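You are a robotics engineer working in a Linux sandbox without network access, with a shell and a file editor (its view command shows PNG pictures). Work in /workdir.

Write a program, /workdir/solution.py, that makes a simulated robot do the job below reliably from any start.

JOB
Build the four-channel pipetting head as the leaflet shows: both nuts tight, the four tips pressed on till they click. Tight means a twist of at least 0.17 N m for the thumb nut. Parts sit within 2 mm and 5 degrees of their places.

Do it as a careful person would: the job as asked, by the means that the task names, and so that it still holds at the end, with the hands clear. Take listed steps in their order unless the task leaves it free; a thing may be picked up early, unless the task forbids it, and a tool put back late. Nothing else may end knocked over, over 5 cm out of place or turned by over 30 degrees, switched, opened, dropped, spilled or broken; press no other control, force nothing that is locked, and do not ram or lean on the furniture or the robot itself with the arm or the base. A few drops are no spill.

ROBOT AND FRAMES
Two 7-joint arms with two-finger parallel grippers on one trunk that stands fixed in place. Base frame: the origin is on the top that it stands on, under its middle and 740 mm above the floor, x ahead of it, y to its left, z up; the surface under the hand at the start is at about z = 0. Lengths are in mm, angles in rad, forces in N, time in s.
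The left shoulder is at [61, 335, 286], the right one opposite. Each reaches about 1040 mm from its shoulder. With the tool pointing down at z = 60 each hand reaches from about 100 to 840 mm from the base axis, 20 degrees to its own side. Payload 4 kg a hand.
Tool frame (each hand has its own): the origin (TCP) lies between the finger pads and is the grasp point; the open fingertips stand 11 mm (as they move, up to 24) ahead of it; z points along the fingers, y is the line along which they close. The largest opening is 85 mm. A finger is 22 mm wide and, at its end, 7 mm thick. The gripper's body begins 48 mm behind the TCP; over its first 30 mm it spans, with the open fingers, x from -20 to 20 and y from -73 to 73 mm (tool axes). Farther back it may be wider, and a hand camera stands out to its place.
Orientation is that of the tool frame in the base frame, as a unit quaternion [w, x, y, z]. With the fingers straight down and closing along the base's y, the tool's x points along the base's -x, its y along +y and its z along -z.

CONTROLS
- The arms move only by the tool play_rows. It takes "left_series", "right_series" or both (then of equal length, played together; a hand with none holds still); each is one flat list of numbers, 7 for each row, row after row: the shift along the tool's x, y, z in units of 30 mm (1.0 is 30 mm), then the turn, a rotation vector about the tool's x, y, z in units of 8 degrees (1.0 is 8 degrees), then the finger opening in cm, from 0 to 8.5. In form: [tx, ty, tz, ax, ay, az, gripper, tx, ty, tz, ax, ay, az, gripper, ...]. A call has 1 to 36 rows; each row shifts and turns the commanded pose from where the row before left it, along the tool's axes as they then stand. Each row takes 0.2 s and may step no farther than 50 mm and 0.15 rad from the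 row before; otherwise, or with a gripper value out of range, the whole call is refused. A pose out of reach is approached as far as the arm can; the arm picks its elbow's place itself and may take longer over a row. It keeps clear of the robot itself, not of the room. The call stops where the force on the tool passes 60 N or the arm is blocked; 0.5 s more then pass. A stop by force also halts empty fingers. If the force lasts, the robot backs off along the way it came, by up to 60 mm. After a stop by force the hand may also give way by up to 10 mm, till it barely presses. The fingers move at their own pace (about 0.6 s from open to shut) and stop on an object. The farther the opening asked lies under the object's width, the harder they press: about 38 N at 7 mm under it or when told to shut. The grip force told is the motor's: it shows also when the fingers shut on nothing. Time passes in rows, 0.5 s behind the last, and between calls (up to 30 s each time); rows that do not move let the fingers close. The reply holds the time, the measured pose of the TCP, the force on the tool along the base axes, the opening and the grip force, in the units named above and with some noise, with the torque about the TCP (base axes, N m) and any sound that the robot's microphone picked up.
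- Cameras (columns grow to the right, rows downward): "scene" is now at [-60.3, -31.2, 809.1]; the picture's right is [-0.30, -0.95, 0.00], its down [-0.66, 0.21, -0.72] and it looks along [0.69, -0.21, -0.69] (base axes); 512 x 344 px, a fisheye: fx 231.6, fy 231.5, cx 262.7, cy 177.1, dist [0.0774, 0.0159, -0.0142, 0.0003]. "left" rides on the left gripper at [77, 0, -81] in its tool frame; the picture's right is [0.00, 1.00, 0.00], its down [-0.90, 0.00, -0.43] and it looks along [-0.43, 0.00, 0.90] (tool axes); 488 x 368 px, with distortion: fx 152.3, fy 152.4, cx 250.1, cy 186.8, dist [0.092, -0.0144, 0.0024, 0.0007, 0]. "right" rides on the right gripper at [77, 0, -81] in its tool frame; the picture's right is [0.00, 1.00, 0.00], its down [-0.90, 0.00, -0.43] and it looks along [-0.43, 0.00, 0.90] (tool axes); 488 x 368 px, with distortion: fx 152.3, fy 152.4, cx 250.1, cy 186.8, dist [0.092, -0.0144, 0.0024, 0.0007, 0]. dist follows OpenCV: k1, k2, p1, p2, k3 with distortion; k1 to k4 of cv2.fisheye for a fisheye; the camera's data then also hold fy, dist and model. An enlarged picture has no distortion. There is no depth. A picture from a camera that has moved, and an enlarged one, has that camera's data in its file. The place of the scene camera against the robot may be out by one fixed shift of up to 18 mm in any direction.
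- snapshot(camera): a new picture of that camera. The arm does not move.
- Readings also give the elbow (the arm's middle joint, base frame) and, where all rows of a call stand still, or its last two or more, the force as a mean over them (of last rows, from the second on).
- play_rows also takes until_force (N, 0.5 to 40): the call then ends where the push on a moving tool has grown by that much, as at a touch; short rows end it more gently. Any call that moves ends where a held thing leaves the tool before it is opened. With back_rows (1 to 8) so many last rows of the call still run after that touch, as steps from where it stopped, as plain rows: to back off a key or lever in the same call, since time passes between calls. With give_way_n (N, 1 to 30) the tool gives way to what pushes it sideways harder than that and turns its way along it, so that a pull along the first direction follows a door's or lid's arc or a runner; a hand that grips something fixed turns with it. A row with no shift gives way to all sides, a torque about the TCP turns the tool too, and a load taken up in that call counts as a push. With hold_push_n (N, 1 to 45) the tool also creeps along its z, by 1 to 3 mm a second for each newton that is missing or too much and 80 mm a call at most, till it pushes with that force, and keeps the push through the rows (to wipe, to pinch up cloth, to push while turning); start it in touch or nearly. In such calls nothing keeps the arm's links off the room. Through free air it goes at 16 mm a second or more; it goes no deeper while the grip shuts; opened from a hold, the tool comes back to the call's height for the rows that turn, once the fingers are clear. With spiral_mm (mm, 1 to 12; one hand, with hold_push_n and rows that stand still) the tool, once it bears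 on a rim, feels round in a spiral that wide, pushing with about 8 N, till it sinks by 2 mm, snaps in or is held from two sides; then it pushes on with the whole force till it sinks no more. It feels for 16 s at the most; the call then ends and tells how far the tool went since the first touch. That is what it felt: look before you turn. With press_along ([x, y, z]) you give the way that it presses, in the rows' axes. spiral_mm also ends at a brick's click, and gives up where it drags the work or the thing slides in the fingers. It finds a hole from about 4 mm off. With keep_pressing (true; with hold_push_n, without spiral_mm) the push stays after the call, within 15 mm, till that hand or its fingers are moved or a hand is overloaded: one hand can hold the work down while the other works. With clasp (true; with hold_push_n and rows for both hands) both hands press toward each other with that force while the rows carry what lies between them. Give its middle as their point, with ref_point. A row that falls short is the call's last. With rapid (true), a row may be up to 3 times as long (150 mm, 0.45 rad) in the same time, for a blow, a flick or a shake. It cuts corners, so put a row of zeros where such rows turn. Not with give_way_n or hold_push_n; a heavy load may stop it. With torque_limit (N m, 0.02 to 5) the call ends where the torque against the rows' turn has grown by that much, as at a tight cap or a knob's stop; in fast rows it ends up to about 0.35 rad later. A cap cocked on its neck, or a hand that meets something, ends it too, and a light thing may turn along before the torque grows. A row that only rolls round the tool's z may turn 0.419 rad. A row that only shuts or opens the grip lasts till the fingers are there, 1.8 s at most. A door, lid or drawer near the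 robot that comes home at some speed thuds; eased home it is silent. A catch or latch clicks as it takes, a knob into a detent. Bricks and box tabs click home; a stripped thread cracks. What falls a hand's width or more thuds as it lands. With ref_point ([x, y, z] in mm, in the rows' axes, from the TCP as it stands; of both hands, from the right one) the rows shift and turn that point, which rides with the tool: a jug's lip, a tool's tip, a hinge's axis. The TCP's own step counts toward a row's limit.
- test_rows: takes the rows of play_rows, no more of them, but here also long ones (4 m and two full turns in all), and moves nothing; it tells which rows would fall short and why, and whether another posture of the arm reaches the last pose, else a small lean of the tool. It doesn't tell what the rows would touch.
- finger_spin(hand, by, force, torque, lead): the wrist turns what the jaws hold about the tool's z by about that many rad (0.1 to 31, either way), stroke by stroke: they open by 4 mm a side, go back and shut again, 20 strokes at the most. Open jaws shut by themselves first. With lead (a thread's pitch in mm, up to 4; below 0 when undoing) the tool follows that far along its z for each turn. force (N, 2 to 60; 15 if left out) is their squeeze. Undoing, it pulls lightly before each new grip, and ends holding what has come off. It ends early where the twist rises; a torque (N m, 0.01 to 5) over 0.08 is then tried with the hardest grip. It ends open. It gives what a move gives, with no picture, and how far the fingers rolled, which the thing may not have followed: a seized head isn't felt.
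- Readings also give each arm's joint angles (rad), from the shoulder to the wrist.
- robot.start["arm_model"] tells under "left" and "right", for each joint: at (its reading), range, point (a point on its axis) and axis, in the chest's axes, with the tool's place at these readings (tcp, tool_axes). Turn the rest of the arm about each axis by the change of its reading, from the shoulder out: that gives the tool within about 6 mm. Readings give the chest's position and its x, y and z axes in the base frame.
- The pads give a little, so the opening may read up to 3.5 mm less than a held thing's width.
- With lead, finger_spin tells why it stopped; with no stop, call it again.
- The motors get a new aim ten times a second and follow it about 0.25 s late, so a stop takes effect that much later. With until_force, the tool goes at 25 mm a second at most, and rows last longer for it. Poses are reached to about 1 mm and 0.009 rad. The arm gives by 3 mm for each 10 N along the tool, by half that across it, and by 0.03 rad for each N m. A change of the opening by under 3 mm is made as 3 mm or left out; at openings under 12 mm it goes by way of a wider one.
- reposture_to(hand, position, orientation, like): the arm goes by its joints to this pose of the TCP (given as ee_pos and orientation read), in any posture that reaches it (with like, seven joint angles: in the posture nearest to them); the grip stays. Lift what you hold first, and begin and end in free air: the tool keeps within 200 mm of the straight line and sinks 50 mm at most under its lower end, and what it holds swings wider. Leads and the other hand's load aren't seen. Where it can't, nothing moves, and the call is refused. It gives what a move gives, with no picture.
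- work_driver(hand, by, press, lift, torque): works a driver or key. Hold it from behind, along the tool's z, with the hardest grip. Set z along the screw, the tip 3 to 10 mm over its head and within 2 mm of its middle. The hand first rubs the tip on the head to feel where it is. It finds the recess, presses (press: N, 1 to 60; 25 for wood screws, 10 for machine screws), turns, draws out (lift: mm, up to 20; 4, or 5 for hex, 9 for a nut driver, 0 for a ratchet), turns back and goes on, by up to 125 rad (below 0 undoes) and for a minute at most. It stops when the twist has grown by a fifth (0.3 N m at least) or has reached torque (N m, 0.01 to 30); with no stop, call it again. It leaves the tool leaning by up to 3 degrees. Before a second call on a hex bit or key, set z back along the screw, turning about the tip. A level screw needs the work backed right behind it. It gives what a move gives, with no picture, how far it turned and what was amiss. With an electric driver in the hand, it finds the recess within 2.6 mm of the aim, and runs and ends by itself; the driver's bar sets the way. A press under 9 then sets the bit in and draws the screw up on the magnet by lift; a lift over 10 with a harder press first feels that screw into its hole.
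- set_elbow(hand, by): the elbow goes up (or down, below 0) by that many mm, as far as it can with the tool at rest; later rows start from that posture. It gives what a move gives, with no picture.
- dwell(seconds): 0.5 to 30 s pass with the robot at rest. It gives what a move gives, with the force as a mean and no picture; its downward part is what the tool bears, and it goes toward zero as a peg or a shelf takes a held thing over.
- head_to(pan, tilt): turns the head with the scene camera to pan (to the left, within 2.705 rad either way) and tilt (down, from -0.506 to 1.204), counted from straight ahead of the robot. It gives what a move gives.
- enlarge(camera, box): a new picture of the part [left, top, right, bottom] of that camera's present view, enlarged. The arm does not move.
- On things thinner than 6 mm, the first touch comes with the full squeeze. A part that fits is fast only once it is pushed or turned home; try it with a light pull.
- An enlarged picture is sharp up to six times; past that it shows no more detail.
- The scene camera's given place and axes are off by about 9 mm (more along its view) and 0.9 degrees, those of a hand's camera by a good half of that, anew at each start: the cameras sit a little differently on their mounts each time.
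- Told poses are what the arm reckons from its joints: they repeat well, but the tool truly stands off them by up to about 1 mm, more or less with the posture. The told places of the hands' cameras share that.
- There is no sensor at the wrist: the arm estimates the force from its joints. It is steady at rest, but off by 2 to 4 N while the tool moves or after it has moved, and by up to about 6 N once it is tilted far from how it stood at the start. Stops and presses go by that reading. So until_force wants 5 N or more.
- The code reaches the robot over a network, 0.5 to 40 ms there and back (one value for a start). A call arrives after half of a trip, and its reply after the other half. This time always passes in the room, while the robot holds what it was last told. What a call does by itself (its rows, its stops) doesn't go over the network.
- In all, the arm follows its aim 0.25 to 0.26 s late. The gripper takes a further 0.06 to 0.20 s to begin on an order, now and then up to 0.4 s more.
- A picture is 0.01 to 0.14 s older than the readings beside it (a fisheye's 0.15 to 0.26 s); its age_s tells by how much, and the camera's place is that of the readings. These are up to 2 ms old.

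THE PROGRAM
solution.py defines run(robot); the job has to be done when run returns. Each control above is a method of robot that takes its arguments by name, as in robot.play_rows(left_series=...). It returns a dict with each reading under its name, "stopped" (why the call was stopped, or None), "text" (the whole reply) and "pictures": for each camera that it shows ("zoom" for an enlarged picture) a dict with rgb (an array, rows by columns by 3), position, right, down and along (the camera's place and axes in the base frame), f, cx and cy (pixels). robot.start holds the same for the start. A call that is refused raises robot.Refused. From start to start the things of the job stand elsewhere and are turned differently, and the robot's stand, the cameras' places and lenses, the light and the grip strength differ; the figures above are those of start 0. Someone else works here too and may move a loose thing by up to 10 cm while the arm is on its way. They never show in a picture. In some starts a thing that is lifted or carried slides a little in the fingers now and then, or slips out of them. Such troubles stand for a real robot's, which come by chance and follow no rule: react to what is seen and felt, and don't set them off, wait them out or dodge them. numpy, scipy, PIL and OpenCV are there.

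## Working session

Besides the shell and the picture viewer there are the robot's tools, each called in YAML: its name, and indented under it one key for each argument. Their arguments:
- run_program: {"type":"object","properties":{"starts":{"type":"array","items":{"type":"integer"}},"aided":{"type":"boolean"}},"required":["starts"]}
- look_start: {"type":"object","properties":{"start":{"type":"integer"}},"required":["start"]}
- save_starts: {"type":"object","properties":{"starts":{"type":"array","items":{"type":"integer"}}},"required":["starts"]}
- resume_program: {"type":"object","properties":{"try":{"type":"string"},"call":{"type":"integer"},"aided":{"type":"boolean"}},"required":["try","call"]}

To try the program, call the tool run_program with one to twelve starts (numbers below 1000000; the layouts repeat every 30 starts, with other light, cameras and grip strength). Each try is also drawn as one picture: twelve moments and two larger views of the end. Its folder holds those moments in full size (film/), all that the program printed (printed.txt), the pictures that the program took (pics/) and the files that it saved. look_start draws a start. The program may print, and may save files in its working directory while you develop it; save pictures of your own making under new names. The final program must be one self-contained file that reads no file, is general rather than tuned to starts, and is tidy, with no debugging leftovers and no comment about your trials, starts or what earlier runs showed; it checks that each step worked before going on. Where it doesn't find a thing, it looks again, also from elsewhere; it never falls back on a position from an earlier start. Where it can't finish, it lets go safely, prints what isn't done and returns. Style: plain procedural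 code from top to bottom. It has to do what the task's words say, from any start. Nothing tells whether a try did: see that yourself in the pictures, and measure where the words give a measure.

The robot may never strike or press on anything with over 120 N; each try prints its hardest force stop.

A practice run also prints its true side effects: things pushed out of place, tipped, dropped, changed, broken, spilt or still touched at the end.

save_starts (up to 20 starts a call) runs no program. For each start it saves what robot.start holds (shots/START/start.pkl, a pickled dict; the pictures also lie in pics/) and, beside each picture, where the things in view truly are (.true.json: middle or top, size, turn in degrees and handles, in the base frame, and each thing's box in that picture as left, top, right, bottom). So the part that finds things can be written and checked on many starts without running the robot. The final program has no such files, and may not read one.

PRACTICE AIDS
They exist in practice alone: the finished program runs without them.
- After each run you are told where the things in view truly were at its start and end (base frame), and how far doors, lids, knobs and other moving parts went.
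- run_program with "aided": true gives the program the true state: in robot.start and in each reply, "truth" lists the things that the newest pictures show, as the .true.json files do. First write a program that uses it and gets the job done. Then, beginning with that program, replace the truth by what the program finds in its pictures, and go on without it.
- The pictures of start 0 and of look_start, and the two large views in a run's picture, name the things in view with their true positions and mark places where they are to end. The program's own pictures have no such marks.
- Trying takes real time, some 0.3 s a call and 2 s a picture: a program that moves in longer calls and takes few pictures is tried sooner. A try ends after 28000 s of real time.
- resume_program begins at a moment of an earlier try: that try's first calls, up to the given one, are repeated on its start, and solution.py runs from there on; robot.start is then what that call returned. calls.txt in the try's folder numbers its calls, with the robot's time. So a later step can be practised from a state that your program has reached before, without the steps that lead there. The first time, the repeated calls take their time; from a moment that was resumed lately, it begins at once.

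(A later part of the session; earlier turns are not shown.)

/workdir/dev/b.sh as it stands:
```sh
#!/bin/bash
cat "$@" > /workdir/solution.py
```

```bash
cd /workdir; cat runs/021_start39/log.txt | cut -c1-260
```

```text
   1.2 c2     reposture_to left 8.9 [0.67 0.04 0.   1.58 0.   1.52 0.01] [319.3, 126.0, 380.1]
  13.3 c5     reposture_to right 21.2 [ 0.12  0.03  0.38  1.6  -0.01  1.51  0.02] [380.6, -406.6, 379.7]
  65.3 c36 calib left 0.75 [ 280.25 -144.58    0.  ] -1.5699 [ 2.32  0.91 11.67] [-5.22 -2.46 -4.42] 001_calib.jpg
  72.0 c38     reposture_to left 74.3 [ 0.88 -0.2   0.13  1.07  0.11  0.99 -0.06] [420.6, 45.2, 810.1]
 104.7 c50 calib right 0.78 [ 279.66 -144.95    0.  ] -1.5694 [1.76 0.14 2.7 ] [-7.03 -6.89 -2.06] 002_calib.jpg
 108.4 c52     reposture_to right 111.5 [ 0.04 -0.2   0.17  1.08  0.14  0.98 -0.08] [507.0, -437.9, 809.8]
 111.5 c67 update scene gone [] missing [] 003_upd.jpg
 142.9 c73 locate piston left 0.62 [228.27  37.23   4.  ] tilt 0.00 moved [0.74 1.15 0.  ] TRUE d=[ 0.27  0.23 -0.5 ] tilt 0 004_loc.jpg
 142.9 c74 grasp piston left hold [ 0.   0.  82.2] lean -0.00 tilt 0.00 roll -0.27 strain 0.20
 147.2 c76   feel 9  off [ 0.83 -0.63  0.4 ] F [0.0, 0.1, -1.7] 
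 154.6 c81   held 1 0.43 0.41 d [-0.4  -0.08 -0.13] dlean -0.010 open 8.1 TRUE d=[ 0.03  0.2  -0.1 ] tilt 0 005_held.jpg
 159.3 c83   feel 9  off [ 0.43 -0.11  2.3 ] F [-2.4, 1.4, 3.0] foot 19.8
 162.9 c86 seat piston 0.65 [ 0.06 -0.1   0.01] TRUE d=[ 0.21 -0.08 -0.5 ] tilt 0 006_seat.jpg real 253
 168.9 c92 locate piston left 0.64 [226.09  79.36   4.  ] tilt 0.00 moved [1.01 0.2  0.  ] TRUE d=[ 0.09  0.36 -0.5 ] tilt 0 007_loc.jpg
 168.9 c93 grasp piston left hold [ 0.   0.  82.2] lean -0.00 tilt 0.00 roll -0.33 strain 0.37
 173.3 c95   feel 9  off [0.11 0.14 0.4 ] F [-0.6, -0.1, -0.8] 
 180.9 c100   held 1 0.42 0.44 d [-0.31 -0.02 -0.01] dlean -0.009 open 8.1 TRUE d=[0.44 0.33 0.5 ] tilt 0 008_held.jpg
 185.6 c102   feel 9  off [ 0.36 -0.55  2.5 ] F [-0.1, 1.5, 2.6] foot 20.0
 189.8 c105 seat piston 0.58 [ 0.15 -0.16  0.02] TRUE d=[ 0.24  0.92 -0.5 ] tilt 0 009_seat.jpg real 298
 189.8 c105 PRINT Stopped: smoke. Not done: piston, piston, guide plate, seal ring, seal ring, seal ring, seal ring, cylinder, cylinder, cylinder, cylinder, clamp plate, thumb nut, thumb nut, tip, tip, tip, tip
 192.8 c107     reposture_to left 195.0 [ 0.86 -0.19  0.11  1.07  0.1   0.98 -0.06] [420.1, 44.6, 810.9]
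```

```bash
cd /workdir && dev/b.sh src/*.py dev/z_log.py
```

```text
(no output)
```

run_program:
  starts: [30,31,32,33,34,35,36,37,38,40]
  aided: true

```text
start 30: the program ran to its end; ended at 439 s after 238 calls; force stops 0; side effects: none; picture: runs/022_start30/film.png
truly, at the start (base frame, mm): piston middle [291.0, 253.0, 46.0], turned 83.0 degrees; seal ring middle [282.0, 45.0, 8.0], turned -56.0 degrees; cylinder middle [255.0, -422.0, 32.0], turned -51.0 degrees; piston middle [286.0, 211.0, 46.0], turned 83.0 degrees; seal ring middle [447.0, -59.0, 5.0], turned 108.0 degrees; cylinder middle [418.0, -157.0, 32.0], turned -79.0 degrees; piston middle [281.0, 169.0, 46.0], turned 83.0 degrees; seal ring middle [161.0, 266.0, 5.0], turned 165.0 degrees; cylinder middle [228.0, -55.0, 32.0], turned -164.0 degrees; piston middle [276.0, 128.0, 46.0], turned 83.0 degrees; seal ring middle [484.0, 47.0, 5.0], turned -108.0 degrees; cylinder middle [456.0, -173.0, 32.0], turned -114.0 degrees; guide plate middle [469.0, 223.0, 18.0], turned -128.0 degrees; clamp plate middle [516.0, 186.0, 18.0], turned -128.0 degrees; pipette tip middle [341.0, -235.0, 54.0], turned 95.0 degrees; pipette tip middle [345.0, -277.0, 54.0], turned 95.0 degrees
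truly, at the end (base frame, mm): piston middle [330.0, -85.0, 62.0], turned 79.0 degrees; seal ring middle [282.0, 45.0, 8.0], turned -56.0 degrees; cylinder middle [255.0, -422.0, 32.0], turned -51.0 degrees; piston middle [330.0, -32.0, 62.0], turned 89.0 degrees; seal ring middle [330.0, -31.0, 75.0], turned 108.0 degrees; cylinder middle [418.0, -157.0, 32.0], turned -79.0 degrees; piston middle [330.0, -4.0, 62.0], turned 90.0 degrees; seal ring middle [161.0, 266.0, 5.0], turned 163.0 degrees; cylinder middle [228.0, -55.0, 32.0], turned -164.0 degrees; piston middle [330.0, -58.0, 62.0], turned 79.0 degrees; seal ring middle [330.0, -4.0, 75.0], turned -91.0 degrees; cylinder middle [456.0, -173.0, 32.0], turned -114.0 degrees; guide plate middle [330.0, -45.0, 66.0], turned 90.0 degrees; clamp plate middle [516.0, 186.0, 18.0], turned -128.0 degrees; pipette tip middle [341.0, -235.0, 54.0], turned 95.0 degrees; pipette tip middle [345.0, -277.0, 54.0], turned 95.0 degrees
Trying again: the seal ring cannot be put there as it is held.
Trying again: the seal ring cannot be put there as it is held.
Trying again: the seal ring cannot be put there as it is held.
Trying again: the seal ring cannot be put there as it is held.
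Trying again: the seal ring cannot be put there as it is held.
Trying again: the seal ring cannot be put there as it is held.
Trying again: the seal ring cannot be put there as it is held.
Trying again: the seal ring cannot be put there as it is held.
Trying again: the seal ring cannot be put there as it is held.
Trying again: the seal ring cannot be put there as it is held.
Trying again: the seal ring cannot be put there as it is held.
Trying again: the seal ring cannot be put there as it is held.
Stopped: a seal ring could not be fitted. Not done: seal ring, seal ring, cylinder, cylinder, cylinder, cylinder, clamp plate, thumb nut, thumb nut, tip, tip, tip, tip

start 31: the program ran to its end; ended at 1121 s after 579 calls; force stops 0; side effects: none; picture: runs/022_start31/film.png
truly, at the start (base frame, mm): piston middle [274.0, 328.0, 46.0], turned 66.0 degrees; seal ring middle [634.0, 213.0, 5.0], turned 39.0 degrees; cylinder middle [449.0, 67.0, 32.0], turned 113.0 degrees; piston middle [257.0, 290.0, 46.0], turned 66.0 degrees; seal ring middle [383.0, 108.0, 8.0], turned 59.0 degrees; cylinder middle [333.0, 180.0, 32.0], turned -85.0 degrees; piston middle [240.0, 251.0, 46.0], turned 66.0 degrees; seal ring middle [530.0, 268.0, 5.0], turned 129.0 degrees; cylinder middle [392.0, -243.0, 32.0], turned -113.0 degrees; piston middle [224.0, 213.0, 46.0], turned 66.0 degrees; seal ring middle [417.0, 15.0, 5.0], turned 130.0 degrees; cylinder middle [487.0, -136.0, 32.0], turned -96.0 degrees; guide plate middle [394.0, 301.0, 18.0], turned -115.0 degrees; clamp plate middle [449.0, 275.0, 18.0], turned -115.0 degrees; pipette tip middle [327.0, -119.0, 54.0], turned 85.0 degrees; pipette tip middle [323.0, -161.0, 54.0], turned 85.0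 degrees
truly, at the end (base frame, mm): piston middle [330.0, 15.0, 62.0], turned 68.0 degrees; seal ring middle [330.0, 96.0, 75.0], turned -175.0 degrees; cylinder middle [330.0, 96.0, 111.0], turned 113.0 degrees; piston middle [330.0, 96.0, 62.0], turned 77.0 degrees; seal ring middle [330.0, 15.0, 75.0], turned -77.0 degrees; cylinder middle [330.0, 42.0, 111.0], turned 61.0 degrees; piston middle [330.0, 69.0, 62.0], turned 90.0 degrees; seal ring middle [330.0, 69.0, 75.0], turned 140.0 degrees; cylinder middle [330.0, 15.0, 111.0], turned -136.0 degrees; piston middle [330.0, 42.0, 62.0], turned 67.0 degrees; seal ring middle [330.0, 42.0, 75.0], turned 162.0 degrees; cylinder middle [330.0, 69.0, 111.0], turned -96.0 degrees; guide plate middle [330.0, 55.0, 66.0], turned 90.0 degrees; clamp plate middle [330.0, 55.0, 124.0], turned 90.0 degrees; pipette tip middle [327.0, -119.0, 54.0], turned 85.0 degrees; pipette tip middle [323.0, -161.0, 54.0], turned 85.0 degrees
Trying again: the piston cannot be put there as it is held.
Trying again: the left hand did not get to [385. 274. 380.] (out of reach).
Trying again: the left hand did not get to [385. 274. 380.] (out of reach).
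Trying again: the left hand did not get to [385. 274. 380.] (out of reach).
Trying again: the left hand did not get to [385. 274. 380.] (out of reach).
Trying again: the left hand did not get to [385. 274. 380.] (out of reach).
Trying again: the left hand did not get to [385. 274. 380.] (out of reach).
Trying again: the left hand did not get to [385. 274. 380.] (out of reach).
Trying again: the left hand did not get to [385. 274. 380.] (out of reach).
Trying again: the left hand did not get to [385. 274. 380.] (out of reach).
Trying again: the left hand did not get to [385. 274. 380.] (out of reach).
Trying again: the left hand did not get to [385. 274. 380.] (out of reach).
Trying again: the left hand did not get to [385. 274. 380.] (out of reach).
Stopped: a thumb nut could not be fitted. Not done: thumb nut, tip, tip, tip, tip

start 32: the program ran to its end; ended at 546 s after 296 calls; force stops 0; side effects: none; picture: runs/022_start32/film.png
truly, at the start (base frame, mm): piston middle [357.0, 181.0, 46.0], turned 92.0 degrees; seal ring middle [327.0, 106.0, 17.0], turned -141.0 degrees; cylinder middle [403.0, -427.0, 32.0], turned -92.0 degrees; piston middle [358.0, 139.0, 46.0], turned 92.0 degrees; seal ring middle [226.0, -119.0, 5.0], turned -1.0 degrees; cylinder middle [498.0, -273.0, 32.0], turned 45.0 degrees; piston middle [359.0, 97.0, 46.0], turned 92.0 degrees; seal ring middle [457.0, -216.0, 5.0], turned 122.0 degrees; cylinder middle [266.0, -184.0, 32.0], turned -82.0 degrees; piston middle [360.0, 55.0, 46.0], turned 92.0 degrees; cylinder middle [276.0, -513.0, 32.0], turned -102.0 degrees; guide plate middle [449.0, 89.0, 18.0], turned -97.0 degrees; clamp plate middle [509.0, 81.0, 18.0], turned -97.0 degrees; pipette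 tip middle [336.0, -324.0, 54.0], turned 92.0 degrees; pipette tip middle [337.0, -366.0, 54.0], turned 92.0 degrees; pipette tip middle [338.0, -408.0, 54.0], turned 92.0 degrees
truly, at the end (base frame, mm): piston middle [330.0, -104.0, 62.0], turned 101.0 degrees; seal ring middle [330.0, -104.0, 75.0], turned -73.0 degrees; cylinder middle [403.0, -427.0, 32.0], turned -92.0 degrees; piston middle [330.0, -185.0, 62.0], turned 90.0 degrees; seal ring middle [330.0, -158.0, 75.0], turned -35.0 degrees; cylinder middle [498.0, -273.0, 32.0], turned 45.0 degrees; piston middle [330.0, -158.0, 62.0], turned 90.0 degrees; seal ring middle [330.0, -131.0, 75.0], turned 99.0 degrees; cylinder middle [266.0, -184.0, 32.0], turned -82.0 degrees; piston middle [330.0, -131.0, 62.0], turned 101.0 degrees; seal ring middle [68.0, 40.0, 5.0], turned 105.0 degrees; cylinder middle [276.0, -513.0, 32.0], turned -102.0 degrees; guide plate middle [330.0, -145.0, 66.0], turned -90.0 degrees; clamp plate middle [509.0, 81.0, 18.0], turned -97.0 degrees; pipette tip middle [336.0, -324.0, 54.0], turned 92.0 degrees; pipette tip middle [337.0, -366.0, 54.0], turned 92.0 degrees
Trying again: the right hand did not get to [128.  21. 145.] (out of reach).
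Trying again: the seal ring cannot be put there as it is held.
Trying again: the seal ring cannot be put there as it is held.
Trying again: the seal ring cannot be put there as it is held.
Trying again: the seal ring cannot be put there as it is held.
Trying again: the seal ring cannot be put there as it is held.
Trying again: the seal ring cannot be put there as it is held.
Trying again: the seal ring cannot be put there as it is held.
Trying again: the seal ring cannot be put there as it is held.
Trying again: the seal ring cannot be put there as it is held.
Trying again: the seal ring cannot be put there as it is held.
Trying again: the seal ring cannot be put there as it is held.
Stopped: a seal ring could not be found. Not done: seal ring, cylinder, cylinder, cylinder, cylinder, clamp plate, thumb nut, thumb nut, tip, tip, tip, tip

start 33: the program ran to its end; ended at 1171 s after 492 calls; force stops 0; side effects: none; picture: runs/022_start33/film.png
truly, at the start (base frame, mm): piston middle [364.0, 297.0, 46.0], turned 88.0 degrees; seal ring middle [266.0, 59.0, 5.0], turned 7.0 degrees; cylinder middle [184.0, -14.0, 32.0], turned -49.0 degrees; piston middle [362.0, 255.0, 46.0], turned 88.0 degrees; seal ring middle [125.0, 197.0, 5.0], turned 112.0 degrees; cylinder middle [269.0, -91.0, 32.0], turned -100.0 degrees; piston middle [361.0, 213.0, 46.0], turned 88.0 degrees; seal ring middle [614.0, 128.0, 5.0], turned 130.0 degrees; cylinder middle [294.0, -29.0, 40.0], turned -59.0 degrees; piston middle [360.0, 171.0, 46.0], turned 88.0 degrees; seal ring middle [404.0, 3.0, 5.0], turned -66.0 degrees; cylinder middle [504.0, -184.0, 32.0], turned -99.0 degrees; guide plate middle [430.0, 195.0, 18.0], turned -90.0 degrees; clamp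 plate middle [490.0, 195.0, 18.0], turned -90.0 degrees; pipette tip middle [292.0, -268.0, 54.0], turned 64.0 degrees; pipette tip middle [274.0, -306.0, 54.0], turned 64.0 degrees
truly, at the end (base frame, mm): piston middle [330.0, -4.0, 62.0], turned 78.0 degrees; seal ring middle [330.0, -58.0, 75.0], turned 87.0 degrees; cylinder middle [330.0, -31.0, 111.0], turned -49.0 degrees; piston middle [330.0, -31.0, 62.0], turned 78.0 degrees; seal ring middle [330.0, -85.0, 75.0], turned 170.0 degrees; cylinder middle [330.0, -59.0, 111.0], turned -33.0 degrees; piston middle [330.0, -58.0, 62.0], turned 90.0 degrees; cylinder middle [330.0, -5.0, 111.0], turned 30.0 degrees; piston middle [330.0, -86.0, 62.0], turned 89.0 degrees; seal ring middle [330.0, -31.0, 75.0], turned -157.0 degrees; cylinder middle [331.0, -85.0, 111.0], turned -53.0 degrees; guide plate middle [330.0, -45.0, 66.0], turned -90.0 degrees; clamp plate middle [330.0, -45.0, 124.0], turned -90.0 degrees; pipette tip middle [331.0, -33.0, 170.0], turned 67.0 degrees; pipette tip middle [331.0, -5.0, 170.0], turned 101.0 degrees; pipette tip middle [330.0, -62.0, 170.0], turned 66.0 degrees
The pipetting head is built.

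start 34: the program ran to its end; ended at 1277 s after 544 calls; force stops 0; side effects: none; picture: runs/022_start34/film.png
truly, at the start (base frame, mm): piston middle [308.0, 256.0, 46.0], turned 83.0 degrees; seal ring middle [373.0, 3.0, 5.0], turned 32.0 degrees; cylinder middle [375.0, -352.0, 8.0], turned -84.0 degrees; piston middle [303.0, 214.0, 46.0], turned 83.0 degrees; seal ring middle [194.0, -60.0, 5.0], turned 101.0 degrees; cylinder middle [408.0, -98.0, 32.0], turned 58.0 degrees; piston middle [298.0, 173.0, 46.0], turned 83.0 degrees; seal ring middle [114.0, 209.0, 5.0], turned -75.0 degrees; cylinder middle [199.0, -298.0, 32.0], turned 100.0 degrees; piston middle [293.0, 131.0, 46.0], turned 83.0 degrees; seal ring middle [261.0, 363.0, 5.0], turned -33.0 degrees; cylinder middle [378.0, -306.0, 32.0], turned 28.0 degrees; guide plate middle [406.0, 196.0, 18.0], turned -97.0 degrees; clamp plate middle [465.0, 189.0, 18.0], turned -97.0 degrees; pipette tip middle [304.0, -214.0, 54.0], turned 95.0 degrees; pipette tip middle [308.0, -256.0, 54.0], turned 95.0 degrees
truly, at the end (base frame, mm): piston middle [280.0, -31.0, 62.0], turned 101.0 degrees; seal ring middle [280.0, -31.0, 75.0], turned 12.0 degrees; cylinder middle [280.0, -85.0, 111.0], turned -160.0 degrees; piston middle [280.0, -58.0, 62.0], turned 79.0 degrees; seal ring middle [280.0, -85.0, 75.0], turned 147.0 degrees; cylinder middle [280.0, -4.0, 111.0], turned 70.0 degrees; piston middle [280.0, -85.0, 62.0], turned 79.0 degrees; seal ring middle [280.0, -58.0, 75.0], turned 25.0 degrees; cylinder middle [280.0, -31.0, 111.0], turned 101.0 degrees; piston middle [280.0, -4.0, 62.0], turned 90.0 degrees; seal ring middle [280.0, -4.0, 75.0], turned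 -10.0 degrees; cylinder middle [280.0, -58.0, 111.0], turned 119.0 degrees; guide plate middle [280.0, -45.0, 66.0], turned -90.0 degrees; clamp plate middle [280.0, -45.0, 124.0], turned -90.0 degrees; pipette tip middle [280.0, -4.0, 170.0], turned 113.0 degrees; pipette tip middle [280.0, -59.0, 170.0], turned 68.0 degrees
The pipetting head is built.

start 35: the program ran to its end; ended at 1218 s after 515 calls; force stops 0; side effects: none; picture: runs/022_start35/film.png
truly, at the start (base frame, mm): piston middle [292.0, 284.0, 46.0], turned 61.0 degrees; seal ring middle [234.0, 63.0, 5.0], turned 3.0 degrees; cylinder middle [426.0, -225.0, 32.0], turned 2.0 degrees; piston middle [271.0, 247.0, 46.0], turned 61.0 degrees; seal ring middle [382.0, 210.0, 5.0], turned -60.0 degrees; cylinder middle [254.0, -225.0, 32.0], turned -157.0 degrees; piston middle [251.0, 210.0, 46.0], turned 61.0 degrees; seal ring middle [368.0, 486.0, 5.0], turned -171.0 degrees; cylinder middle [456.0, -175.0, 32.0], turned 90.0 degrees; piston middle [231.0, 173.0, 46.0], turned 61.0 degrees; seal ring middle [495.0, 130.0, 5.0], turned -17.0 degrees; cylinder middle [361.0, 39.0, 40.0], turned -108.0 degrees; guide plate middle [487.0, 311.0, 18.0], turned -104.0 degrees; clamp plate middle [545.0, 296.0, 18.0], turned -104.0 degrees; pipette tip middle [401.0, -146.0, 54.0], turned 81.0 degrees; pipette tip middle [394.0, -188.0, 54.0], turned 81.0 degrees
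truly, at the end (base frame, mm): piston middle [330.0, 96.0, 62.0], turned 90.0 degrees; seal ring middle [330.0, 15.0, 75.0], turned 5.0 degrees; cylinder middle [330.0, 69.0, 111.0], turned 103.0 degrees; piston middle [330.0, 15.0, 62.0], turned 56.0 degrees; seal ring middle [330.0, 69.0, 75.0], turned -15.0 degrees; cylinder middle [330.0, 14.0, 111.0], turned -157.0 degrees; piston middle [330.0, 42.0, 62.0], turned 67.0 degrees; seal ring middle [330.0, 96.0, 75.0], turned 10.0 degrees; cylinder middle [330.0, 96.0, 111.0], turned 166.0 degrees; piston middle [330.0, 69.0, 62.0], turned 79.0 degrees; seal ring middle [330.0, 42.0, 75.0], turned -73.0 degrees; cylinder middle [330.0, 42.0, 111.0], turned 163.0 degrees; guide plate middle [330.0, 55.0, 66.0], turned -90.0 degrees; clamp plate middle [330.0, 56.0, 124.0], turned -90.0 degrees; pipette tip middle [330.0, 12.0, 170.0], turned -22.0 degrees; pipette tip middle [331.0, 69.0, 170.0], turned 90.0 degrees
Trying again: the left hand did not get to [330.  60. 176.] (stopped in row 4 (left hand): the held thing left the tool; the commanded pose is now the measured one).
The pipetting head is built.

start 36: the program ran to its end; ended at 864 s after 390 calls; force stops 0; side effects: none; picture: runs/022_start36/film.png
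truly, at the start (base frame, mm): piston middle [240.0, 170.0, 46.0], turned 91.0 degrees; cylinder middle [341.0, -311.0, 32.0], turned -121.0 degrees; piston middle [241.0, 128.0, 46.0], turned 91.0 degrees; seal ring middle [256.0, 281.0, 5.0], turned -117.0 degrees; piston middle [242.0, 86.0, 46.0], turned 91.0 degrees; piston middle [243.0, 44.0, 46.0], turned 91.0 degrees; guide plate middle [334.0, 83.0, 18.0], turned -99.0 degrees; clamp plate middle [393.0, 73.0, 18.0], turned -99.0 degrees; pipette tip middle [248.0, -315.0, 54.0], turned 106.0 degrees; pipette tip middle [260.0, -355.0, 54.0], turned 106.0 degrees; pipette tip middle [272.0, -395.0, 54.0], turned 106.0 degrees; pipette tip middle [283.0, -436.0, 54.0], turned 106.0 degrees; thumb nut middle [301.0, -109.0, 7.0], turned 132.0 degrees; thumb nut middle [325.0, -185.0, 7.0], turned -160.0 degrees; leaflet middle [534.0, -245.0, 133.0], turned -90.0 degrees; plate rest middle [363.0, 78.0, 7.0], turned -99.0 degrees
truly, at the end (base frame, mm): piston middle [230.0, -186.0, 62.0], turned 91.0 degrees; cylinder middle [230.0, -132.0, 111.0], turned 171.0 degrees; piston middle [230.0, -104.0, 62.0], turned 79.0 degrees; seal ring middle [230.0, -105.0, 75.0], turned -50.0 degrees; piston middle [230.0, -158.0, 62.0], turned 22.0 degrees; cylinder middle [230.0, -104.0, 111.0], turned -118.0 degrees; piston middle [230.0, -131.0, 62.0], turned 68.0 degrees; guide plate middle [230.0, -145.0, 66.0], turned -90.0 degrees; clamp plate middle [230.0, -145.0, 124.0], turned -90.0 degrees; pipette tip middle [260.0, -355.0, 54.0], turned 106.0 degrees; pipette tip middle [283.0, -436.0, 54.0], turned 106.0 degrees; thumb nut middle [301.0, -109.0, 7.0], turned 132.0 degrees; thumb nut middle [230.0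, -67.0, 134.0], turned 122.0 degrees; piston holder middle [216.0, 106.0, 9.0], turned -88.0 degrees; plate rest middle [363.0, 78.0, 7.0], turned -99.0 degrees; leaflet middle [534.0, -245.0, 133.0], turned -90.0 degrees
Trying again: the left hand has no free way to [364. 201. 380.].
Trying again: the left hand has no free way to [364. 201. 380.].
Trying again: the left hand has no free way to [364. 201. 380.].
Trying again: the left hand has no free way to [364. 201. 380.].
Trying again: the left hand has no free way to [364. 201. 380.].
Trying again: the left hand has no free way to [364. 201. 380.].
Trying again: the left hand has no free way to [364. 201. 380.].
Trying again: the left hand has no free way to [364. 201. 380.].
Trying again: the left hand has no free way to [364. 201. 380.].
Trying again: the left hand has no free way to [364. 201. 380.].
Trying again: the left hand has no free way to [364. 201. 380.].
Trying again: the left hand has no free way to [364. 201. 380.].
Stopped: a thumb nut could not be fitted. Not done: thumb nut, tip, tip, tip, tip

start 37: the program ran to its end; ended at 427 s after 253 calls; force stops 0; side effects: none; picture: runs/022_start37/film.png
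truly, at the start (base frame, mm): piston middle [172.0, 86.0, 46.0], turned 78.0 degrees; seal ring middle [97.0, 207.0, 5.0], turned -160.0 degrees; cylinder middle [331.0, -212.0, 32.0], turned 43.0 degrees; piston middle [163.0, 45.0, 46.0], turned 78.0 degrees; seal ring middle [376.0, -38.0, 5.0], turned 83.0 degrees; cylinder middle [373.0, -212.0, 32.0], turned -128.0 degrees; piston middle [154.0, 4.0, 46.0], turned 78.0 degrees; seal ring middle [120.0, -234.0, 5.0], turned -142.0 degrees; cylinder middle [282.0, -104.0, 32.0], turned 147.0 degrees; piston middle [145.0, -37.0, 46.0], turned 78.0 degrees; seal ring middle [322.0, -143.0, 5.0], turned 130.0 degrees; cylinder middle [375.0, -328.0, 32.0], turned -80.0 degrees; guide plate middle [304.0, 87.0, 18.0], turned -55.0 degrees; clamp plate middle [354.0, 121.0, 18.0], turned -55.0 degrees; pipette tip middle [272.0, -356.0, 54.0], turned 77.0 degrees; pipette tip middle [262.0, -396.0, 54.0], turned 77.0 degrees
truly, at the end (base frame, mm): cylinder middle [331.0, -212.0, 32.0], turned 43.0 degrees; seal ring middle [230.0, -132.0, 75.0], turned 118.0 degrees; cylinder middle [373.0, -212.0, 32.0], turned -128.0 degrees; seal ring middle [120.0, -234.0, 5.0], turned -142.0 degrees; cylinder middle [282.0, -104.0, 32.0], turned 147.0 degrees; seal ring middle [230.0, -105.0, 75.0], turned 107.0 degrees; cylinder middle [375.0, -328.0, 32.0], turned -80.0 degrees; guide plate middle [230.0, -145.0, 66.0], turned -90.0 degrees; clamp plate middle [354.0, 121.0, 18.0], turned -55.0 degrees; pipette tip middle [272.0, -356.0, 54.0], turned 77.0 degrees; pipette tip middle [262.0, -396.0, 54.0], turned 77.0 degrees; pipette tip middle [242.0, -478.0, 54.0], turned 77.0 degrees; thumb nut middle [329.0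, -47.0, 7.0], turned 70.0 degrees; thumb nut middle [332.0, -319.0, 7.0], turned 78.0 degrees; peg board middle [233.0, -411.0, 12.0], turned -103.0 degrees; piston holder middle [134.0, 30.0, 9.0], turned -102.0 degrees
Trying again: the seal ring cannot be put there as it is held.
Trying again: the left hand has no free way to [ 127. -229.   71.].
Trying again: the left hand has no free way to [331. 142. 380.].
Trying again: the left hand has no free way to [331. 142. 380.].
Trying again: the left hand has no free way to [331. 142. 380.].
Trying again: the left hand has no free way to [331. 142. 380.].
Trying again: the left hand has no free way to [331. 142. 380.].
Trying again: the left hand has no free way to [331. 142. 380.].
Trying again: the left hand has no free way to [331. 142. 380.].
Trying again: the left hand has no free way to [331. 142. 380.].
Trying again: the left hand has no free way to [331. 142. 380.].
Trying again: the left hand has no free way to [331. 142. 380.].
Trying again: the left hand has no free way to [331. 142. 380.].
Stopped: a seal ring could not be fitted. Not done: seal ring, cylinder, cylinder, cylinder, cylinder, clamp plate, thumb nut, thumb nut, tip, tip, tip, tip

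start 38: the program ran to its end; ended at 929 s after 464 calls; force stops 0; side effects: none; picture: runs/022_start38/film.png
truly, at the start (base frame, mm): piston middle [258.0, 300.0, 46.0], turned 96.0 degrees; seal ring middle [145.0, 176.0, 5.0], turned 153.0 degrees; cylinder middle [336.0, 44.0, 32.0], turned 1.0 degrees; piston middle [262.0, 258.0, 46.0], turned 96.0 degrees; seal ring middle [407.0, 49.0, 5.0], turned -115.0 degrees; cylinder middle [173.0, -92.0, 32.0], turned -85.0 degrees; piston middle [266.0, 216.0, 46.0], turned 96.0 degrees; seal ring middle [250.0, 23.0, 13.0], turned 101.0 degrees; cylinder middle [200.0, -10.0, 32.0], turned -32.0 degrees; piston middle [270.0, 174.0, 46.0], turned 96.0 degrees; seal ring middle [338.0, 338.0, 5.0], turned -127.0 degrees; cylinder middle [219.0, -357.0, 32.0], turned -166.0 degrees; guide plate middle [402.0, 276.0, 18.0], turned -108.0 degrees; clamp plate middle [459.0, 257.0, 18.0], turned -108.0 degrees; pipette tip middle [223.0, -170.0, 54.0], turned 83.0 degrees; pipette tip middle [218.0, -212.0, 54.0], turned 83.0 degrees
truly, at the end (base frame, mm): piston middle [280.0, -8.0, 62.0], turned -158.0 degrees; seal ring middle [280.0, -8.0, 75.0], turned -151.0 degrees; cylinder middle [280.0, 46.0, 111.0], turned 80.0 degrees; piston middle [280.0, 19.0, 62.0], turned 90.0 degrees; seal ring middle [280.0, 19.0, 75.0], turned -137.0 degrees; cylinder middle [280.0, -8.0, 111.0], turned -153.0 degrees; piston middle [280.0, 46.0, 62.0], turned 101.0 degrees; seal ring middle [280.0, -35.0, 75.0], turned 12.0 degrees; cylinder middle [280.0, 19.0, 111.0], turned -99.0 degrees; piston middle [280.0, -35.0, 62.0], turned 100.0 degrees; seal ring middle [280.0, 46.0, 75.0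], turned -159.0 degrees; guide plate middle [280.0, 5.0, 66.0], turned 90.0 degrees; clamp plate middle [280.0, 5.0, 124.0], turned -90.0 degrees; pipette tip middle [223.0, -170.0, 54.0], turned 83.0 degrees; thumb nut middle [157.0, -14.0, 7.0], turned -28.0 degrees; thumb nut middle [280.0, 83.0, 134.0], turned -96.0 degrees
Trying again: the right hand did not get to [271. 173. 111.] (stopped in row 6 (right hand): the held thing left the tool; the commanded pose is now the measured one).
Trying again: the left hand did not get to [386. 276. 380.] (out of reach).
Trying again: the left hand did not get to [386. 276. 380.] (out of reach).
Trying again: the left hand did not get to [386. 276. 380.] (out of reach).
Trying again: the left hand did not get to [386. 276. 380.] (out of reach).
Trying again: the left hand did not get to [386. 276. 380.] (out of reach).
Trying again: the left hand did not get to [386. 276. 380.] (out of reach).
Trying again: the left hand did not get to [386. 276. 380.] (out of reach).
Trying again: the left hand did not get to [386. 276. 380.] (out of reach).
Trying again: the left hand did not get to [386. 276. 380.] (out of reach).
Trying again: the left hand did not get to [386. 276. 380.] (out of reach).
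Trying again: the left hand did not get to [386. 276. 380.] (out of reach).
Trying again: the left hand did not get to [386. 276. 380.] (out of reach).
Stopped: a thumb nut could not be fitted. Not done: thumb nut, tip, tip, tip, tip

start 40: the program ran to its end; ended at 1409 s after 647 calls; force stops 0; side effects: none; picture: runs/022_start40/film.png
truly, at the start (base frame, mm): piston middle [297.0, 206.0, 46.0], turned 101.0 degrees; seal ring middle [161.0, 64.0, 5.0], turned -86.0 degrees; cylinder middle [289.0, -464.0, 32.0], turned 60.0 degrees; piston middle [305.0, 165.0, 46.0], turned 101.0 degrees; seal ring middle [330.0, 15.0, 13.0], turned 46.0 degrees; cylinder middle [212.0, -143.0, 32.0], turned 57.0 degrees; piston middle [313.0, 123.0, 46.0], turned 101.0 degrees; seal ring middle [257.0, 48.0, 17.0], turned -76.0 degrees; cylinder middle [407.0, -430.0, 32.0], turned -53.0 degrees; piston middle [321.0, 82.0, 46.0], turned 101.0 degrees; seal ring middle [420.0, -131.0, 5.0], turned -171.0 degrees; cylinder middle [472.0, -162.0, 32.0], turned -122.0 degrees; guide plate middle [440.0, 118.0, 18.0], turned -70.0 degrees; clamp plate middle [497.0, 138.0, 18.0], turned -70.0 degrees; pipette tip middle [352.0, -279.0, 54.0], turned 85.0 degrees; pipette tip middle [349.0, -321.0, 54.0], turned 85.0 degrees
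truly, at the end (base frame, mm): seal ring middle [330.0, -135.0, 75.0], turned -8.0 degrees; seal ring middle [330.0, -81.0, 75.0], turned -62.0 degrees; cylinder middle [330.0, -55.0, 111.0], turned -78.0 degrees; guide plate middle [330.0, -95.0, 66.0], turned -90.0 degrees; clamp plate middle [330.0, -95.0, 124.0], turned -90.0 degrees; pipette tip middle [331.0, -107.0, 170.0], turned 90.0 degrees; pipette tip middle [330.0, -82.0, 170.0], turned 67.0 degrees; pipette tip middle [330.0, -135.0, 170.0], turned 76.0 degrees; pipette tip middle [330.0, -54.0, 170.0], turned 113.0 degrees; thumb nut middle [330.0, -17.0, 134.0], turned -156.0 degrees; thumb nut middle [330.0, -173.0, 134.0], turned -166.0 degrees
Trying again: the right hand did not get to [330. -55. 179.] (stopped in row 9 (right hand): the held thing left the tool; the commanded pose is now the measured one).
Trying again: the right hand did not get to [330. -54. 180.] (stopped in row 12 (right hand): the held thing left the tool; the commanded pose is now the measured one).
Trying again: the tip does not go in.
The pipetting head is built.
```

```bash
cd /workdir; for d in runs/022_*; do echo "== $d"; grep -E "PRINT|SLID|MOVEFAIL|REFUSED|tightened" $d/log.txt | cut -c1-170 | head -30; tail -1 $d/log.txt | cut -c1-100; done
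```

```text
== runs/022_start30
 343.5 c203   SLID [ 1.07  0.   -2.98] 0.014
 382.3 c221 PRINT Trying again: the seal ring cannot be put there as it is held.
 384.6 c222 PRINT Trying again: the seal ring cannot be put there as it is held.
 388.0 c223 PRINT Trying again: the seal ring cannot be put there as it is held.
 391.6 c224 PRINT Trying again: the seal ring cannot be put there as it is held.
 394.9 c225 PRINT Trying again: the seal ring cannot be put there as it is held.
 398.4 c226 PRINT Trying again: the seal ring cannot be put there as it is held.
 401.9 c227 PRINT Trying again: the seal ring cannot be put there as it is held.
 405.4 c228 PRINT Trying again: the seal ring cannot be put there as it is held.
 408.9 c229 PRINT Trying again: the seal ring cannot be put there as it is held.
 412.4 c230 PRINT Trying again: the seal ring cannot be put there as it is held.
 416.0 c231 PRINT Trying again: the seal ring cannot be put there as it is held.
 419.6 c232 PRINT Trying again: the seal ring cannot be put there as it is held.
 419.6 c232 PRINT Stopped: a seal ring could not be fitted. Not done: seal ring, seal ring, cylinder, cylinder, cylinder, cylinder, clamp plate, thumb nut, thumb nut, tip
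 436.4 c238     reposture_to right 438.6 [-0.18 -0.19 -0.3   1.05 -0.28  1.01  0.16] [494.6, -178.1,
== runs/022_start31
 174.3 c87 PRINT Trying again: the piston cannot be put there as it is held.
1048.5 c503 tightened [331.09 132.03 126.71] 
1057.0 c519   MOVEFAIL left at [344.4 174.7 252.4] goal [385.28 274.37 380.  ] [-0.01  0.01 -1.44] [-0.22  1.28 -2.25  1.93  1.02  2.05  3.06] ["left joints allow a turn 
1057.0 c519 PRINT Trying again: the left hand did not get to [385. 274. 380.] (out of reach).
1062.4 c524   MOVEFAIL left at [343.5 174.8 252.3] goal [385.28 274.37 380.  ] [-0.01  0.01 -1.43] [-0.21  1.28 -2.25  1.93  1.01  2.05  3.06] ["left joints allow a turn 
1062.4 c524 PRINT Trying again: the left hand did not get to [385. 274. 380.] (out of reach).
1067.7 c529   MOVEFAIL left at [343.5 174.8 252.3] goal [385.28 274.37 380.  ] [-0.01  0.01 -1.43] [-0.21  1.28 -2.25  1.93  1.01  2.05  3.06] ["left joints allow a turn 
1067.7 c529 PRINT Trying again: the left hand did not get to [385. 274. 380.] (out of reach).
1073.0 c534   MOVEFAIL left at [342.6 174.6 252.1] goal [385.28 274.37 380.  ] [-0.01  0.01 -1.43] [-0.21  1.28 -2.25  1.93  1.01  2.05  3.06] ["left joints allow a turn 
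1073.0 c534 PRINT Trying again: the left hand did not get to [385. 274. 380.] (out of reach).
1078.4 c539   MOVEFAIL left at [341.9 174.8 252.6] goal [385.28 274.37 380.  ] [-0.01  0.01 -1.43] [-0.21  1.28 -2.25  1.93  1.01  2.05  3.06] ["left joints allow a turn 
1078.4 c539 PRINT Trying again: the left hand did not get to [385. 274. 380.] (out of reach).
1083.7 c544   MOVEFAIL left at [340.9 174.9 252.6] goal [385.28 274.37 380.  ] [-0.01  0.01 -1.43] [-0.21  1.28 -2.25  1.93  1.01  2.05  3.06] ["left joints allow a turn 
1083.7 c544 PRINT Trying again: the left hand did not get to [385. 274. 380.] (out of reach).
1089.0 c549   MOVEFAIL left at [340.8 174.9 252.6] goal [385.28 274.37 380.  ] [-0.01  0.01 -1.43] [-0.21  1.28 -2.25  1.93  1.01  2.05  3.06] ["left joints allow a turn 
1089.0 c549 PRINT Trying again: the left hand did not get to [385. 274. 380.] (out of reach).
1094.3 c554   MOVEFAIL left at [339.5 175.8 253.4] goal [385.28 274.37 380.  ] [-0.02  0.01 -1.42] [-0.21  1.27 -2.26  1.94  1.    2.05  3.06] ["left joints allow a turn 
1094.3 c554 PRINT Trying again: the left hand did not get to [385. 274. 380.] (out of reach).
1099.7 c559   MOVEFAIL left at [338.6 175.6 253.6] goal [385.28 274.37 380.  ] [-0.02  0.01 -1.42] [-0.21  1.27 -2.26  1.94  1.    2.05  3.06] ["left joints allow a turn 
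1099.7 c559 PRINT Trying again: the left hand did not get to [385. 274. 380.] (out of reach).
1105.0 c564   MOVEFAIL left at [338.6 175.6 253.6] goal [385.28 274.37 380.  ] [-0.02  0.01 -1.42] [-0.21  1.27 -2.26  1.94  1.    2.05  3.06] ["left joints allow a turn 
1105.0 c564 PRINT Trying again: the left hand did not get to [385. 274. 380.] (out of reach).
1110.3 c569   MOVEFAIL left at [337.7 175.9 253.6] goal [385.28 274.37 380.  ] [-0.02  0.01 -1.41] [-0.21  1.27 -2.26  1.95  1.    2.05  3.06] ["left joints allow a turn 
1110.3 c569 PRINT Trying again: the left hand did not get to [385. 274. 380.] (out of reach).
1115.6 c574   MOVEFAIL left at [336.7 175.9 254.5] goal [385.28 274.37 380.  ] [-0.02  0.01 -1.41] [-0.21  1.27 -2.26  1.95  1.    2.05  3.06] ["left joints allow a turn 
1115.6 c574 PRINT Trying again: the left hand did not get to [385. 274. 380.] (out of reach).
1115.6 c574 PRINT Stopped: a thumb nut could not be fitted. Not done: thumb nut, tip, tip, tip, tip
1120.6 c579   MOVEFAIL left at [336.7 175.9 254.6] goal [385.28 274.37 380.  ] [-0.02  0.01 -1.41] [-0.21  1.27 -2.26  1.95  1.    2.05  3.06] ["left joints allow a turn 
1120.6 c579   MOVEFAIL left at [336.7 175.9 254.6] goal [385.28 274.37 380.  ] [-0.02  0.01 -1.41] [
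== runs/022_start32
 483.2 c269   MOVEFAIL right at [129.9  15.3 139.7] goal [127.81  20.97 145.04] [-0.01  0.    0.  ] [ 0.95  0.68 -0.39  1.66  0.01  1.28 -0.54] ["right joints allow a tur
 483.2 c269 PRINT Trying again: the right hand did not get to [128.  21. 145.] (out of reach).
 497.5 c280 PRINT Trying again: the seal ring cannot be put there as it is held.
 499.2 c281 PRINT Trying again: the seal ring cannot be put there as it is held.
 502.3 c282 PRINT Trying again: the seal ring cannot be put there as it is held.
 505.4 c283 PRINT Trying again: the seal ring cannot be put there as it is held.
 508.6 c284 PRINT Trying again: the seal ring cannot be put there as it is held.
 511.8 c285 PRINT Trying again: the seal ring cannot be put there as it is held.
 515.0 c286 PRINT Trying again: the seal ring cannot be put there as it is held.
 518.1 c287 PRINT Trying again: the seal ring cannot be put there as it is held.
 521.4 c288 PRINT Trying again: the seal ring cannot be put there as it is held.
 524.5 c289 PRINT Trying again: the seal ring cannot be put there as it is held.
 527.7 c290 PRINT Trying again: the seal ring cannot be put there as it is held.
 527.7 c290 PRINT Stopped: a seal ring could not be found. Not done: seal ring, cylinder, cylinder, cylinder, cylinder, clamp plate, thumb nut, thumb nut, tip, tip, tip, 
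 544.1 c296     reposture_to right 546.3 [ 0.05 -0.19  0.18  1.06  0.14  1.   -0.08] [506.3, -440.9,
== runs/022_start33
 813.8 c376 tightened [330.14  32.54 127.57] 
1033.0 c406 tightened [ 329.52 -123.46  128.  ] 
1164.2 c490 PRINT The pipetting head is built.
1168.3 c492     reposture_to left 1170.8 [ 0.3  -0.19 -0.02  1.07 -0.02  0.98  0.01] [493.3, 176.0, 
== runs/022_start34
 253.7 c144   SLID [-0.81  0.    0.78] -0.016
 878.3 c413 tightened [278.25  33.63 129.71] 
1098.7 c443 tightened [ 279.68 -122.36  126.71] 
1176.2 c488   SLID [-1.19  0.    4.14] -0.049
1270.6 c542 PRINT The pipetting head is built.
1274.6 c544     reposture_to right 1276.9 [ 0.09 -0.19 -0.09  1.07 -0.09  0.98  0.06] [506.1, -215.1
== runs/022_start35
 282.6 c165   MOVEFAIL left at [487.1 315.4 152.8] goal [329.8   60.29 176.5 ] [-0.   -0.    0.24] [ 0.19  0.46  0.23  1.81 -0.13  0.88 -1.24] ["left joints allow a turn 
 282.6 c165 PRINT Trying again: the left hand did not get to [330.  60. 176.] (stopped in row 4 (left hand): the held thing left the tool; the commanded pose is now the m
 828.5 c394 tightened [328.9  133.46 128.86] 
1047.7 c424 tightened [330.81 -22.53 125.86] 
1211.0 c513 PRINT The pipetting head is built.
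1215.3 c515     reposture_to left 1217.6 [ 0.14 -0.19  0.    1.06 -0.    0.99  0.  ] [514.4, 262.0, 
== runs/022_start36
 861.7 c389 tightened [230.8  -66.59 128.  ] TRUE d=[0.8  0.41 1.  ] tilt 0
 864.3 c390 PRINT Trying again: the left hand has no free way to [364. 201. 380.].
 864.3 c390 PRINT Trying again: the left hand has no free way to [364. 201. 380.].
 864.3 c390 PRINT Trying again: the left hand has no free way to [364. 201. 380.].
 864.3 c390 PRINT Trying again: the left hand has no free way to [364. 201. 380.].
 864.3 c390 PRINT Trying again: the left hand has no free way to [364. 201. 380.].
 864.3 c390 PRINT Trying again: the left hand has no free way to [364. 201. 380.].
 864.3 c390 PRINT Trying again: the left hand has no free way to [364. 201. 380.].
 864.3 c390 PRINT Trying again: the left hand has no free way to [364. 201. 380.].
 864.3 c390 PRINT Trying again: the left hand has no free way to [364. 201. 380.].
 864.3 c390 PRINT Trying again: the left hand has no free way to [364. 201. 380.].
 864.3 c390 PRINT Trying again: the left hand has no free way to [364. 201. 380.].
 864.3 c390 PRINT Trying again: the left hand has no free way to [364. 201. 380.].
 864.3 c390 PRINT Stopped: a thumb nut could not be fitted. Not done: thumb nut, tip, tip, tip, tip
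 864.3 c390 PRINT Stopped: a thumb nut could not be fitted. Not done: thumb nut, tip, tip, tip, tip
== runs/022_start37
 364.7 c217 PRINT Trying again: the seal ring cannot be put there as it is held.
 426.9 c253 PRINT Trying again: the left hand has no free way to [ 127. -229.   71.].
 426.9 c253 PRINT Trying again: the left hand has no free way to [331. 142. 380.].
 426.9 c253 PRINT Trying again: the left hand has no free way to [331. 142. 380.].
 426.9 c253 PRINT Trying again: the left hand has no free way to [331. 142. 380.].
 426.9 c253 PRINT Trying again: the left hand has no free way to [331. 142. 380.].
 426.9 c253 PRINT Trying again: the left hand has no free way to [331. 142. 380.].
 426.9 c253 PRINT Trying again: the left hand has no free way to [331. 142. 380.].
 426.9 c253 PRINT Trying again: the left hand has no free way to [331. 142. 380.].
 426.9 c253 PRINT Trying again: the left hand has no free way to [331. 142. 380.].
 426.9 c253 PRINT Trying again: the left hand has no free way to [331. 142. 380.].
 426.9 c253 PRINT Trying again: the left hand has no free way to [331. 142. 380.].
 426.9 c253 PRINT Trying again: the left hand has no free way to [331. 142. 380.].
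 426.9 c253 PRINT Stopped: a seal ring could not be fitted. Not done: seal ring, cylinder, cylinder, cylinder, cylinder, clamp plate, thumb nut, thumb nut, tip, tip, tip,
 426.9 c253 PRINT Stopped: a seal ring could not be fitted. Not done: seal ring, cylinder, cylinder,
== runs/022_start38
 220.9 c119   MOVEFAIL right at [271.3 173.5 112. ] goal [271.27 173.35 111.2 ] [-0.  0.  0.] [ 1.08  0.75 -0.17  1.41  0.14  0.99  0.19] ["right joints allow a turn abou
 220.9 c119 PRINT Trying again: the right hand did not get to [271. 173. 111.] (stopped in row 6 (right hand): the held thing left the tool; the commanded pose is now the
 846.6 c398 tightened [280.58  83.65 128.86] 
 855.2 c404   MOVEFAIL left at [298.6 119.6 237.4] goal [385.59 276.22 380.  ] [-0.01  0.01 -1.17] [ 0.02  1.31 -2.25  1.98  1.02  2.05  3.06] ["left joints allow a turn 
 855.2 c404 PRINT Trying again: the left hand did not get to [386. 276. 380.] (out of reach).
 861.5 c409   MOVEFAIL left at [298.3 120.7 237.5] goal [385.59 276.22 380.  ] [-0.01  0.01 -1.17] [ 0.02  1.31 -2.25  1.98  1.02  2.05  3.06] ["left joints allow a turn 
 861.5 c409 PRINT Trying again: the left hand did not get to [386. 276. 380.] (out of reach).
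 867.7 c414   MOVEFAIL left at [297.4 121.7 237.6] goal [385.59 276.22 380.  ] [-0.01  0.01 -1.17] [ 0.01  1.31 -2.26  1.99  1.02  2.05  3.06] ["left joints allow a turn 
 867.7 c414 PRINT Trying again: the left hand did not get to [386. 276. 380.] (out of reach).
 874.0 c419   MOVEFAIL left at [296.8 121.9 238.3] goal [385.59 276.22 380.  ] [-0.02  0.01 -1.16] [ 0.02  1.31 -2.26  1.99  1.02  2.05  3.06] ["left joints allow a turn 
 874.0 c419 PRINT Trying again: the left hand did not get to [386. 276. 380.] (out of reach).
 880.2 c424   MOVEFAIL left at [295.6 122.8 238.5] goal [385.59 276.22 380.  ] [-0.02  0.01 -1.16] [ 0.01  1.31 -2.26  1.99  1.01  2.05  3.06] ["left joints allow a turn 
 880.2 c424 PRINT Trying again: the left hand did not get to [386. 276. 380.] (out of reach).
 886.5 c429   MOVEFAIL left at [295.5 123.2 238.8] goal [385.59 276.22 380.  ] [-0.02  0.01 -1.16] [ 0.01  1.31 -2.26  1.99  1.01  2.05  3.06] ["left joints allow a turn 
 886.5 c429 PRINT Trying again: the left hand did not get to [386. 276. 380.] (out of reach).
 892.8 c434   MOVEFAIL left at [294.6 123.6 239.1] goal [385.59 276.22 380.  ] [-0.02  0.02 -1.15] [ 0.01  1.3  -2.26  2.    1.01  2.05  3.06] ["left joints allow a turn 
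 892.8 c434 PRINT Trying again: the left hand did not get to [386. 276. 380.] (out of reach).
 899.1 c439   MOVEFAIL left at [294.5 124.6 239.9] goal [385.59 276.22 380.  ] [-0.02  0.02 -1.15] [ 0.01  1.3  -2.27  2.    1.01  2.05  3.06] ["left joints allow a turn 
 899.1 c439 PRINT Trying again: the left hand did not get to [386. 276. 380.] (out of reach).
 905.4 c444   MOVEFAIL left at [293.5 125.6 240.1] goal [385.59 276.22 380.  ] [-0.02  0.02 -1.15] [ 0.01  1.3  -2.27  2.    1.    2.05  3.06] ["left joints allow a turn 
 905.4 c444 PRINT Trying again: the left hand did not get to [386. 276. 380.] (out of reach).
 911.7 c449   MOVEFAIL left at [293.5 125.6 240.1] goal [385.59 276.22 380.  ] [-0.02  0.02 -1.14] [ 0.01  1.3  -2.27  2.    1.    2.05  3.06] ["left joints allow a turn 
 911.7 c449 PRINT Trying again: the left hand did not get to [386. 276. 380.] (out of reach).
 918.0 c454   MOVEFAIL left at [292.5 126.8 241.1] goal [385.59 276.22 380.  ] [-0.02  0.02 -1.14] [ 0.01  1.3  -2.27  2.    1.    2.05  3.06] ["left joints allow a turn 
 918.0 c454 PRINT Trying again: the left hand did not get to [386. 276. 380.] (out of reach).
 924.3 c459   MOVEFAIL left at [292.6 126.8 241.1] goal [385.59 276.22 380.  ] [-0.02  0.02 -1.14] [ 0.01  1.3  -2.27  2.    1.    2.05  3.06] ["left joints allow a turn 
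 924.3 c459 PRINT Trying again: the left hand did not get to [386. 276. 380.] (out of reach).
 924.3 c459 PRINT Stopped: a thumb nut could not be fitted. Not done: thumb nut, tip, tip, tip, tip
 929.2 c464   MOVEFAIL left at [291.7 127.6 241.6] goal [385.59 276.22 380.  ] [-0.03  0.03 -1.13] [ 0.01  1.29 -2.27  2.01  1.    2.05  3.06] ["left joints allow a turn 
 929.2 c464   MOVEFAIL left at [291.7 127.6 241.6] goal [385.59 276.22 380.  ] [-0.03  0.03 -1.13] [
== runs/022_start40
 197.0 c105   SLID [-0.09  0.    7.06] 0.002
 283.1 c166   SLID [0.12 0.   2.86] 0.001
 311.8 c184   MOVEFAIL right at [345.8 -68.1 170.9] goal [329.96 -55.07 179.4 ] [ 0.   -0.01 -0.03] [ 0.27  0.44 -0.65  1.89  0.33  0.93  0.72] ["right joints allow a tur
 311.8 c184 PRINT Trying again: the right hand did not get to [330. -55. 179.] (stopped in row 9 (right hand): the held thing left the tool; the commanded pose is now the
 336.3 c201   MOVEFAIL right at [225.6  18.1 169.7] goal [329.9  -54.41 179.6 ] [0.   0.   0.71] [ 0.8   0.38 -0.42  1.91  0.2   0.88 -0.47] ["right joints allow a turn a
 336.3 c201 PRINT Trying again: the right hand did not get to [330. -54. 180.] (stopped in row 12 (right hand): the held thing left the tool; the commanded pose is now th
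 912.5 c441 tightened [329.94 -17.04 128.43] 
1141.3 c471 tightened [ 330.02 -173.04  129.29] 
1211.6 c511   SLID [-1.82  0.    6.34] -0.058
1319.9 c596 PRINT Trying again: the tip does not go in.
1403.4 c645 PRINT The pipetting head is built.
1407.2 c647     reposture_to right 1409.4 [ 0.07 -0.19 -0.04  1.07 -0.05  0.99  0.03] [513.8, -257.6
```

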